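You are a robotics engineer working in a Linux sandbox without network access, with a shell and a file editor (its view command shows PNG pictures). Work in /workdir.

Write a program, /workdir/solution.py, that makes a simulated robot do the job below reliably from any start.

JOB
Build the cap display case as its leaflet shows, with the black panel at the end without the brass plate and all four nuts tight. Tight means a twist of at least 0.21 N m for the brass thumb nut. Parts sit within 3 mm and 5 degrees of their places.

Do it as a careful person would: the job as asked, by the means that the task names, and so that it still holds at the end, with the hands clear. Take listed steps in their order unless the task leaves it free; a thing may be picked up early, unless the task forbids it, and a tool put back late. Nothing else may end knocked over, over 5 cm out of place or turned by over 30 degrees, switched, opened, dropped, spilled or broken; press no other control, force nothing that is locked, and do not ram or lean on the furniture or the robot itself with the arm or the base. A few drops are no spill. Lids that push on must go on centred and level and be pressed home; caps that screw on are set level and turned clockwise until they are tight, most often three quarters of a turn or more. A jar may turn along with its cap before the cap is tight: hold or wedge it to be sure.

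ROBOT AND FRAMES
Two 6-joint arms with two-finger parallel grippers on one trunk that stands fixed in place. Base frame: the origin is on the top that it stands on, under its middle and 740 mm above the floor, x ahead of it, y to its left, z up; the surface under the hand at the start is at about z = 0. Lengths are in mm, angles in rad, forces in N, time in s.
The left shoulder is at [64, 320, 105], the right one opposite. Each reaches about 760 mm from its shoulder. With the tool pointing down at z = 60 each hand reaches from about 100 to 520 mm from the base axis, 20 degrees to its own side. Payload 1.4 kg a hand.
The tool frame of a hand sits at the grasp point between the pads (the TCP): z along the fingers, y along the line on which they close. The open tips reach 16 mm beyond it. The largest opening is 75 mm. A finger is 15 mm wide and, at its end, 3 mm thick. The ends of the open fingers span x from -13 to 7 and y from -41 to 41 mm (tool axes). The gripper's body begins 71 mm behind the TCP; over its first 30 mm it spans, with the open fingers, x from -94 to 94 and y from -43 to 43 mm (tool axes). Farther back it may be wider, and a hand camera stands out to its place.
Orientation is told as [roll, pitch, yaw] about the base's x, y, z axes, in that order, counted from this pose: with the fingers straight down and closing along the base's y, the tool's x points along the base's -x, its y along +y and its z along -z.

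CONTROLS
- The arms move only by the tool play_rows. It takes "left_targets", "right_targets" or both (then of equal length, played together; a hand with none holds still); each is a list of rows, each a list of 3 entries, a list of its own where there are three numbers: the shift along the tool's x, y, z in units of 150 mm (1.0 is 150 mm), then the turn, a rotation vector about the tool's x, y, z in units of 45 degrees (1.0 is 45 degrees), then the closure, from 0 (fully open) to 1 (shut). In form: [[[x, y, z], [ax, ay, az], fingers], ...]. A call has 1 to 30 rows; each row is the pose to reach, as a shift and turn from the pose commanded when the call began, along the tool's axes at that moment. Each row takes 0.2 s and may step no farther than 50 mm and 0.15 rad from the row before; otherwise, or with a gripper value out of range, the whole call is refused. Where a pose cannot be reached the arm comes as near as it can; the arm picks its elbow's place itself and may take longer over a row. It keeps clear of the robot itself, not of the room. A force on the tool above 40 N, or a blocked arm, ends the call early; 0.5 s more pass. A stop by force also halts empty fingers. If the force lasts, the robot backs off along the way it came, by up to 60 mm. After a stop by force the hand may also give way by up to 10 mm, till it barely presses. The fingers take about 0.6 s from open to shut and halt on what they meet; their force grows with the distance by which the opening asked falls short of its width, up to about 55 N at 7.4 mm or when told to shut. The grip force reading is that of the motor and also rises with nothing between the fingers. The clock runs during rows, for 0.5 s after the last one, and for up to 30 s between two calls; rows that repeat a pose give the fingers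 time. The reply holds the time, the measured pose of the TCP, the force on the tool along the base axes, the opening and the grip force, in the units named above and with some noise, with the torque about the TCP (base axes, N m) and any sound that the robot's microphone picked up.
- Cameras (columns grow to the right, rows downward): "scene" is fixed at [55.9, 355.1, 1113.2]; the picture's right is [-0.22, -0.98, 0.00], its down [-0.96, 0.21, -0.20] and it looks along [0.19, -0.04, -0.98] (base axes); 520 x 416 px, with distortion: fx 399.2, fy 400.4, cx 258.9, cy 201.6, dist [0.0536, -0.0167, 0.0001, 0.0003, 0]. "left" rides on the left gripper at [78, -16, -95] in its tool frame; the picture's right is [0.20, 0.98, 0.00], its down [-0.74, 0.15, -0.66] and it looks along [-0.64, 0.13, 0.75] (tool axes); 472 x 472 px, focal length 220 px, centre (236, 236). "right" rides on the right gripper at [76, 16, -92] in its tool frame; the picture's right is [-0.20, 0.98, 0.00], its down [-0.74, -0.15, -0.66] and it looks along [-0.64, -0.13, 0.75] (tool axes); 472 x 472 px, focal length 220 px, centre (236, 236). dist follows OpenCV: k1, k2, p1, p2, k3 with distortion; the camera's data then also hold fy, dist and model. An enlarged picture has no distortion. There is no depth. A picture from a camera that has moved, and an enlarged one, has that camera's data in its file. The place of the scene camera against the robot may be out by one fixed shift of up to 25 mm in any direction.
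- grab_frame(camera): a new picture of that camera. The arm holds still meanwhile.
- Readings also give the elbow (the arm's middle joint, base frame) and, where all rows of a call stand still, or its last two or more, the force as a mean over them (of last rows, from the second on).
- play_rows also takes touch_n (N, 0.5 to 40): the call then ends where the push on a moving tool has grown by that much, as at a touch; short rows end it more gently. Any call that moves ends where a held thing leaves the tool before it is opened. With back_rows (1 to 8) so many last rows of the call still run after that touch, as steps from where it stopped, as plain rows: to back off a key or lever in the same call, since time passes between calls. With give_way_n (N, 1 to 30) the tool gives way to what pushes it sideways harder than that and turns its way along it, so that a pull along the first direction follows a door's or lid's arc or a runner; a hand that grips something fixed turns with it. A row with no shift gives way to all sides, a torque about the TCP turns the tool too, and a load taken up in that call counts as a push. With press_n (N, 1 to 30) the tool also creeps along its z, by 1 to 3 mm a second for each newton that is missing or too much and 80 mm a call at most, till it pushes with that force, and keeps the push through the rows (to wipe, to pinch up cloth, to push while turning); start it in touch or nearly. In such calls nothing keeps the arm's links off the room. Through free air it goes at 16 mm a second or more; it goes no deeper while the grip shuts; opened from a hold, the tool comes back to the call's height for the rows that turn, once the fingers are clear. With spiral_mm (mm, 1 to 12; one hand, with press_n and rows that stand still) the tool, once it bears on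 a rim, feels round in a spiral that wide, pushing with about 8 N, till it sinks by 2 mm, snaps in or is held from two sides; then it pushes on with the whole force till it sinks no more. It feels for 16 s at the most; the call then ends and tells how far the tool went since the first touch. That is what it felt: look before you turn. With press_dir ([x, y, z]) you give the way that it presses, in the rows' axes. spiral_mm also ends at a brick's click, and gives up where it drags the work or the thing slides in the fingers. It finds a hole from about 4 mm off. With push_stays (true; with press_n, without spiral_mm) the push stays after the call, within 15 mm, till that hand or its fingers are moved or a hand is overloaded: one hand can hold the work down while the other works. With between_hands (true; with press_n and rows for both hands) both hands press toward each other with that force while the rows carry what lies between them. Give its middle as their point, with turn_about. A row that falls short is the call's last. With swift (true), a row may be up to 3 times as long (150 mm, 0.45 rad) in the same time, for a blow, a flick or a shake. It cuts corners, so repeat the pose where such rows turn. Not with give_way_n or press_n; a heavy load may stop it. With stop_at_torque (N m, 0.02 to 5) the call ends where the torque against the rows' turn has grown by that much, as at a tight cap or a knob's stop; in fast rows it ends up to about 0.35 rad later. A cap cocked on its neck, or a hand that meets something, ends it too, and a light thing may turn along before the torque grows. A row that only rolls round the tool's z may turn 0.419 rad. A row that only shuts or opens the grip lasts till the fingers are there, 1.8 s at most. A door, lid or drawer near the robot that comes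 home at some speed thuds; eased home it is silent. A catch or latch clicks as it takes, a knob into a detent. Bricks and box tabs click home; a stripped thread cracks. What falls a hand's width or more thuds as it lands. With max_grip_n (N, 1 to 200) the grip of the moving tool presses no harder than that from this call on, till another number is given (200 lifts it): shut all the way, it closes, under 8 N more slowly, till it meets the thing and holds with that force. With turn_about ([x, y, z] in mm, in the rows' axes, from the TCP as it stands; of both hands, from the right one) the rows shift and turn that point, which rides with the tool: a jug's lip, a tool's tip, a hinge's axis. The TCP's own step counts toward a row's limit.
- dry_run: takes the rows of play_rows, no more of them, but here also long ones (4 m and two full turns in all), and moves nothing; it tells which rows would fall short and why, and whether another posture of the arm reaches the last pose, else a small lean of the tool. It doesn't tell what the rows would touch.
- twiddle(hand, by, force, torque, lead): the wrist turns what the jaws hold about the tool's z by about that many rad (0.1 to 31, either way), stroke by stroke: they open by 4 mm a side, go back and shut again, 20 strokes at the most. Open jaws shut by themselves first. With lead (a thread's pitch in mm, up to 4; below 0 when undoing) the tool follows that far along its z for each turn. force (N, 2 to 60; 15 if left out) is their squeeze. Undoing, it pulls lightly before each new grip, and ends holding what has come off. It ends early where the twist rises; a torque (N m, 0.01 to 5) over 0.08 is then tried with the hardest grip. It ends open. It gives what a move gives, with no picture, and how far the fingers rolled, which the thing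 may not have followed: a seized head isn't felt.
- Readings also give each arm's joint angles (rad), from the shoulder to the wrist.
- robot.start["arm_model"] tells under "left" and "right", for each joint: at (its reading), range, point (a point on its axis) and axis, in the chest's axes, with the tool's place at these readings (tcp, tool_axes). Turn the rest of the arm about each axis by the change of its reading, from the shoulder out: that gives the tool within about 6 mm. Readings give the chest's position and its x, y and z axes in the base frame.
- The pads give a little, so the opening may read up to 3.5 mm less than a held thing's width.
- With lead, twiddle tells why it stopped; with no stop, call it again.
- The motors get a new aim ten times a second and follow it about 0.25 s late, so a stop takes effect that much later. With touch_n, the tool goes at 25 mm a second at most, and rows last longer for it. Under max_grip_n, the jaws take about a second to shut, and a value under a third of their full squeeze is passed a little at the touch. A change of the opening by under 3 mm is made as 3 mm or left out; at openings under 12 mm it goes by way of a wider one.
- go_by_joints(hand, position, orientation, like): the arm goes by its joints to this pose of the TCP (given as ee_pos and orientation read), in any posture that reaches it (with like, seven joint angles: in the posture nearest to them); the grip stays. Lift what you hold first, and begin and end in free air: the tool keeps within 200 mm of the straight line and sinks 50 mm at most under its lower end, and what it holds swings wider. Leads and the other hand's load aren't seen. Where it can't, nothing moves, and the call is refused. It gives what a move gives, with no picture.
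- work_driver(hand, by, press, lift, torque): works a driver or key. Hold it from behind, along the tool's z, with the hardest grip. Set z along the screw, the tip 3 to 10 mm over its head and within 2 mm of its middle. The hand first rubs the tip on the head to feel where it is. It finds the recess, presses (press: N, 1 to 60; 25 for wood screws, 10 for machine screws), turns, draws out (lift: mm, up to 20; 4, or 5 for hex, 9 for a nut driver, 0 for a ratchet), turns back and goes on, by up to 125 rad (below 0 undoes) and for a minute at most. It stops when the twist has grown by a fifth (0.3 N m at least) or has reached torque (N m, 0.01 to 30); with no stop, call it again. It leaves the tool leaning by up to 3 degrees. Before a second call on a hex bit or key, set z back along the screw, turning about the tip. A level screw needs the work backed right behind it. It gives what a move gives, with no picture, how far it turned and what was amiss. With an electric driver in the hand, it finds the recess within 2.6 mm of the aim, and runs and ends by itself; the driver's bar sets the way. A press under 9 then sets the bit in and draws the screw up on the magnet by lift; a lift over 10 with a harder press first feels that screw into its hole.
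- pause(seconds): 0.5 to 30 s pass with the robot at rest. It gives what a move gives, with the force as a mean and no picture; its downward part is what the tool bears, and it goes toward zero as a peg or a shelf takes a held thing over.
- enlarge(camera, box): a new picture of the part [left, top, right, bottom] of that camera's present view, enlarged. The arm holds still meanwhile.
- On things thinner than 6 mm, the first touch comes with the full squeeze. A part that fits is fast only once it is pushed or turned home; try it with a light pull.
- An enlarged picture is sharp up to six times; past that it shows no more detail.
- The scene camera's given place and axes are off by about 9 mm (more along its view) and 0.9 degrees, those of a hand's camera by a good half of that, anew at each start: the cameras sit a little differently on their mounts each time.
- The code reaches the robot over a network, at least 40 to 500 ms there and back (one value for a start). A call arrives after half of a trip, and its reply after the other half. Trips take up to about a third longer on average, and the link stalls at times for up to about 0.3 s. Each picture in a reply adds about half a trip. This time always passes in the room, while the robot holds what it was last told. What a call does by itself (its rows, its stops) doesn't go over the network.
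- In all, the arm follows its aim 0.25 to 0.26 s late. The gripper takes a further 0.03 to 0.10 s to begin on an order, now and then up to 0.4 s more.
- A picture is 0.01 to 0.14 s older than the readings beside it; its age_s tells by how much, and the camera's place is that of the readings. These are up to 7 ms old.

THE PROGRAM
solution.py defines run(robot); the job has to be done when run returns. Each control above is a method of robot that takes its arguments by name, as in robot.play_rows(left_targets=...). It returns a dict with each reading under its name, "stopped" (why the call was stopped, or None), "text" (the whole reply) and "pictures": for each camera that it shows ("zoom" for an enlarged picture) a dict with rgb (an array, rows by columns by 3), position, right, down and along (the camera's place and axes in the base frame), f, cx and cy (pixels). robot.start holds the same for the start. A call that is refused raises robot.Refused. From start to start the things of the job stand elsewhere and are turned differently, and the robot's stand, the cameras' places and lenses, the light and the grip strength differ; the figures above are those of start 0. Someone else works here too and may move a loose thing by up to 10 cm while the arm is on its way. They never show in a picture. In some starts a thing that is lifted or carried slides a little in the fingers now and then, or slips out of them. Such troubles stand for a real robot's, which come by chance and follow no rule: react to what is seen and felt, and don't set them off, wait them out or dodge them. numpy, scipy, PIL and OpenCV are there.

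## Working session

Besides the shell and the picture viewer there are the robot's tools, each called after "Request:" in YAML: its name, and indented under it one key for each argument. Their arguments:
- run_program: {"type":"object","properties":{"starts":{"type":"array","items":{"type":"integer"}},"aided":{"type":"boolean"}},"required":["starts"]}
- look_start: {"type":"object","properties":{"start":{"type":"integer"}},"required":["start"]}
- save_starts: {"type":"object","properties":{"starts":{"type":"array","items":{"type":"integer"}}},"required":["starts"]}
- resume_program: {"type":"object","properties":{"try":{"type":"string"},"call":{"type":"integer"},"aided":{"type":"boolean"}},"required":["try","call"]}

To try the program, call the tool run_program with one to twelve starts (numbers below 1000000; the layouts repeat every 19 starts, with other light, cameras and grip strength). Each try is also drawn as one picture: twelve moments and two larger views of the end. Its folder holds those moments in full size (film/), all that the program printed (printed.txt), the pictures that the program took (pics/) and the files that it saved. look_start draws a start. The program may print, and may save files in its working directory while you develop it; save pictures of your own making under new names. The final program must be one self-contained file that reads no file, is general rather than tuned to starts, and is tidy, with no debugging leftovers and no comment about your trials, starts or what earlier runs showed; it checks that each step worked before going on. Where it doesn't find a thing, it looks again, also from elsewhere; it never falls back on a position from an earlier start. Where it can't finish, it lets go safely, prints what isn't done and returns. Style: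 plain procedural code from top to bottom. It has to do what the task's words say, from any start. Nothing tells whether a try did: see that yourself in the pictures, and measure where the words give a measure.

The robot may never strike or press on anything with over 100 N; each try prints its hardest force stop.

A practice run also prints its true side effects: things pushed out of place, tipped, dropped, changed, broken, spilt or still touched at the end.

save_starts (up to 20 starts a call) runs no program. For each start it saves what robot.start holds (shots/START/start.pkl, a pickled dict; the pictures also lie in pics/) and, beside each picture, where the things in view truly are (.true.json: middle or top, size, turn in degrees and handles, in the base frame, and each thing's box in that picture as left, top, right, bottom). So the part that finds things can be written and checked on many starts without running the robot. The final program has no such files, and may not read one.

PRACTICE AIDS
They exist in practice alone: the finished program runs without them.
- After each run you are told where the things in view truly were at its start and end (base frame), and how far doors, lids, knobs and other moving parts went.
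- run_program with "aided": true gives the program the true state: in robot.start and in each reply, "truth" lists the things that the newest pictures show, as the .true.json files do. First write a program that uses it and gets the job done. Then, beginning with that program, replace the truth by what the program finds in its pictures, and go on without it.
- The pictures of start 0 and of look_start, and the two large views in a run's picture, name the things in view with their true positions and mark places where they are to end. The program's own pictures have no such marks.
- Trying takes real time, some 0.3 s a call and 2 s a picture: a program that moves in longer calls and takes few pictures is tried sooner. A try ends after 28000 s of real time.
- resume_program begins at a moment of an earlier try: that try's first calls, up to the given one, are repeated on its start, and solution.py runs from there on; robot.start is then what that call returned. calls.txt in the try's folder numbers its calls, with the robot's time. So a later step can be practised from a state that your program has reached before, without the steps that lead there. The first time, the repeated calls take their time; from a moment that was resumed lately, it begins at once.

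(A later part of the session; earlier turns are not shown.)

View /workdir/runs/049_start117/film.png

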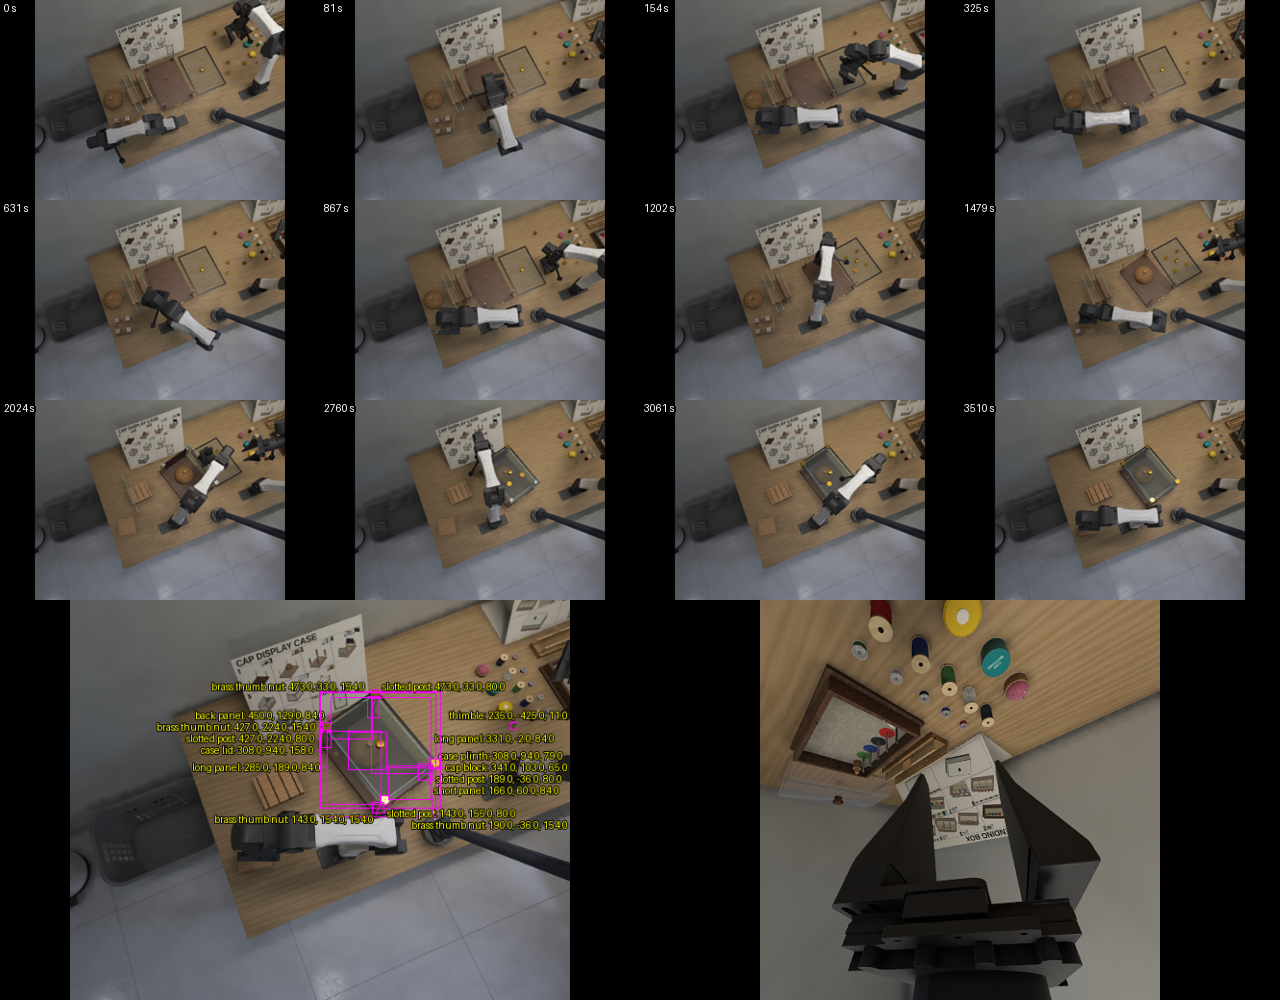

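```bash
cd /workdir && ls runs/049_start117/film; for d in runs/049_*; do echo "$d $(wc -l < $d/calls.txt) $(tail -1 $d/calls.txt | cut -c1-120)"; cmp $d/solution.py solution.py; done; head -5 runs/049_start117/calls.txt | cut -c1-250; tail -30 runs/049_start117/calls.txt | cut -c1-250
```

```text
00_0s.png
01_81s.png
02_154s.png
03_325s.png
04_631s.png
05_867s.png
06_1202s.png
07_1479s.png
08_2024s.png
09_2760s.png
10_3061s.png
11_3510s.png
runs/049_start103 2156 2156 3653.3 s play_rows
runs/049_start104 2128 2128 3910.2 s play_rows
runs/049_start105 2116 2116 3821.1 s play_rows
runs/049_start106 2106 2106 3442.3 s play_rows
runs/049_start107 2001 2001 3267.5 s play_rows
runs/049_start109 2153 2153 4069.0 s play_rows
runs/049_start111 2085 2085 3366.5 s play_rows
runs/049_start115 2050 2050 3226.1 s play_rows
runs/049_start116 2105 2105 4271.2 s play_rows
runs/049_start117 2014 2014 3509.9 s play_rows
1 2.3 s play_rows
2 3.2 s go_by_joints
3 8.6 s play_rows
4 9.6 s go_by_joints
5 15.9 s play_rows
1985 3467.1 s play_rows
1986 3468.3 s play_rows
1987 3469.5 s play_rows
1988 3470.7 s play_rows
1989 3471.9 s play_rows
1990 3473.0 s play_rows
1991 3474.2 s play_rows
1992 3475.3 s play_rows
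1993 3476.6 s play_rows
1994 3477.9 s play_rows
1995 3481.3 s play_rows
1996 3482.4 s play_rows
1997 3483.6 s play_rows
1998 3484.8 s play_rows
1999 3486.0 s play_rows
2000 3487.2 s play_rows
2001 3488.3 s play_rows
2002 3489.6 s play_rows
2003 3490.7 s play_rows
2004 3491.9 s play_rows
2005 3493.1 s play_rows
2006 3494.3 s play_rows
2007 3495.4 s play_rows
2008 3496.6 s play_rows
2009 3497.9 s play_rows
2010 3499.9 s play_rows
2011 3500.1 s grab_frame
2012 3500.5 s enlarge
2013 3508.3 s play_rows
2014 3509.9 s play_rows
```

```bash
cd /workdir && python - <<'E'
import glob
from PIL import Image, ImageDraw
ds=sorted(glob.glob('runs/049_*'))
W,H=520,416
M=Image.new('RGB',(W*4,H*3))
for i,d in enumerate(ds):
    f=sorted(glob.glob(d+'/film/*.png'))[-1]
    im=Image.open(f).convert('RGB').resize((W,H))
    ImageDraw.Draw(im).text((5,5),d.split('/')[-1],fill=(255,255,0))
    M.paste(im,((i%4)*W,(i//4)*H))
M.save('tmp/ends049.png')
E
```

```text
(no output)
```

View /workdir/tmp/ends049.png

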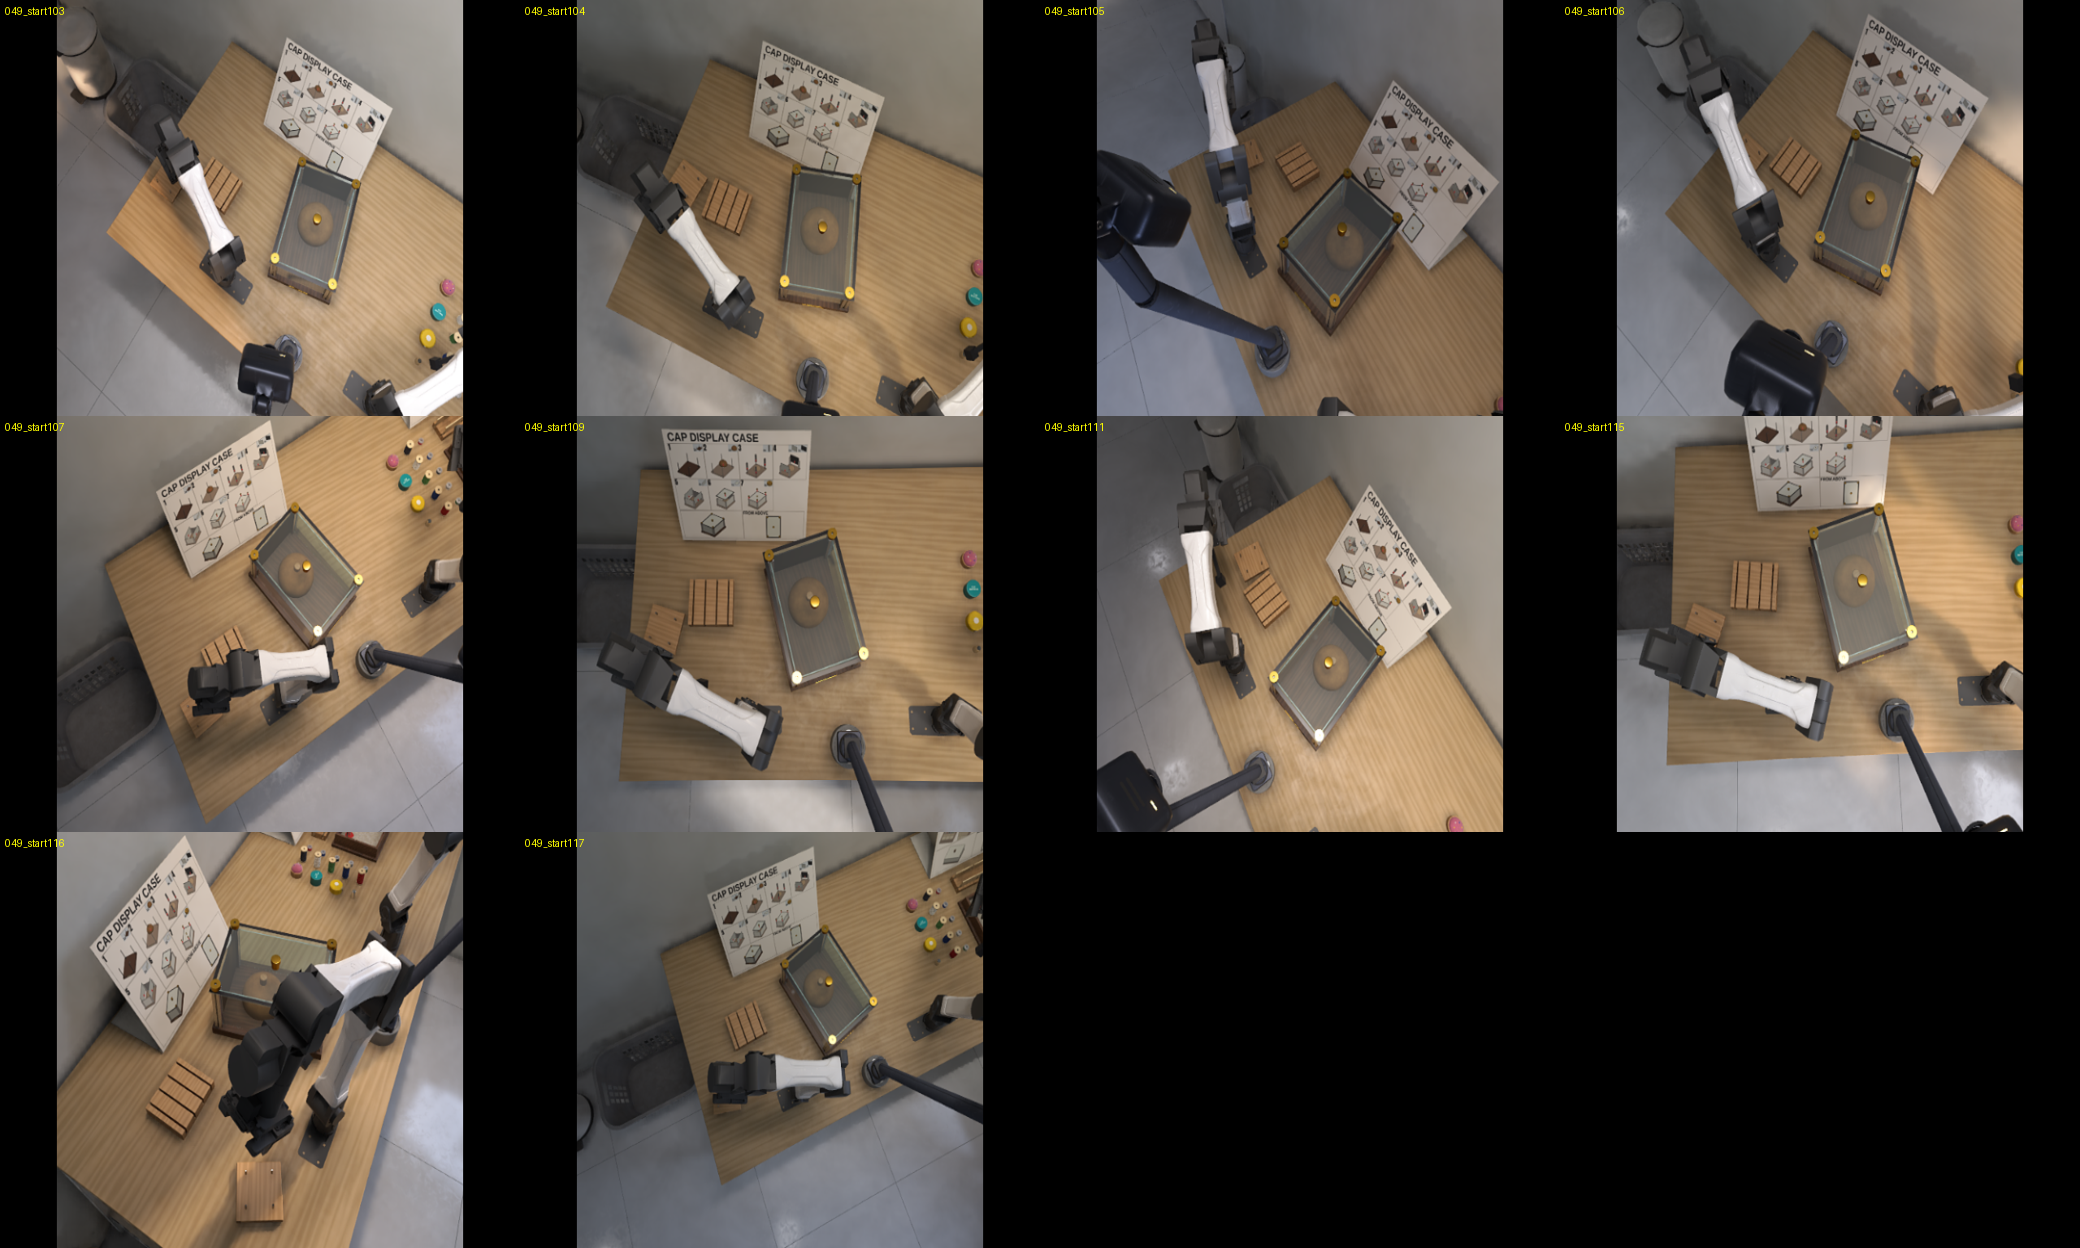

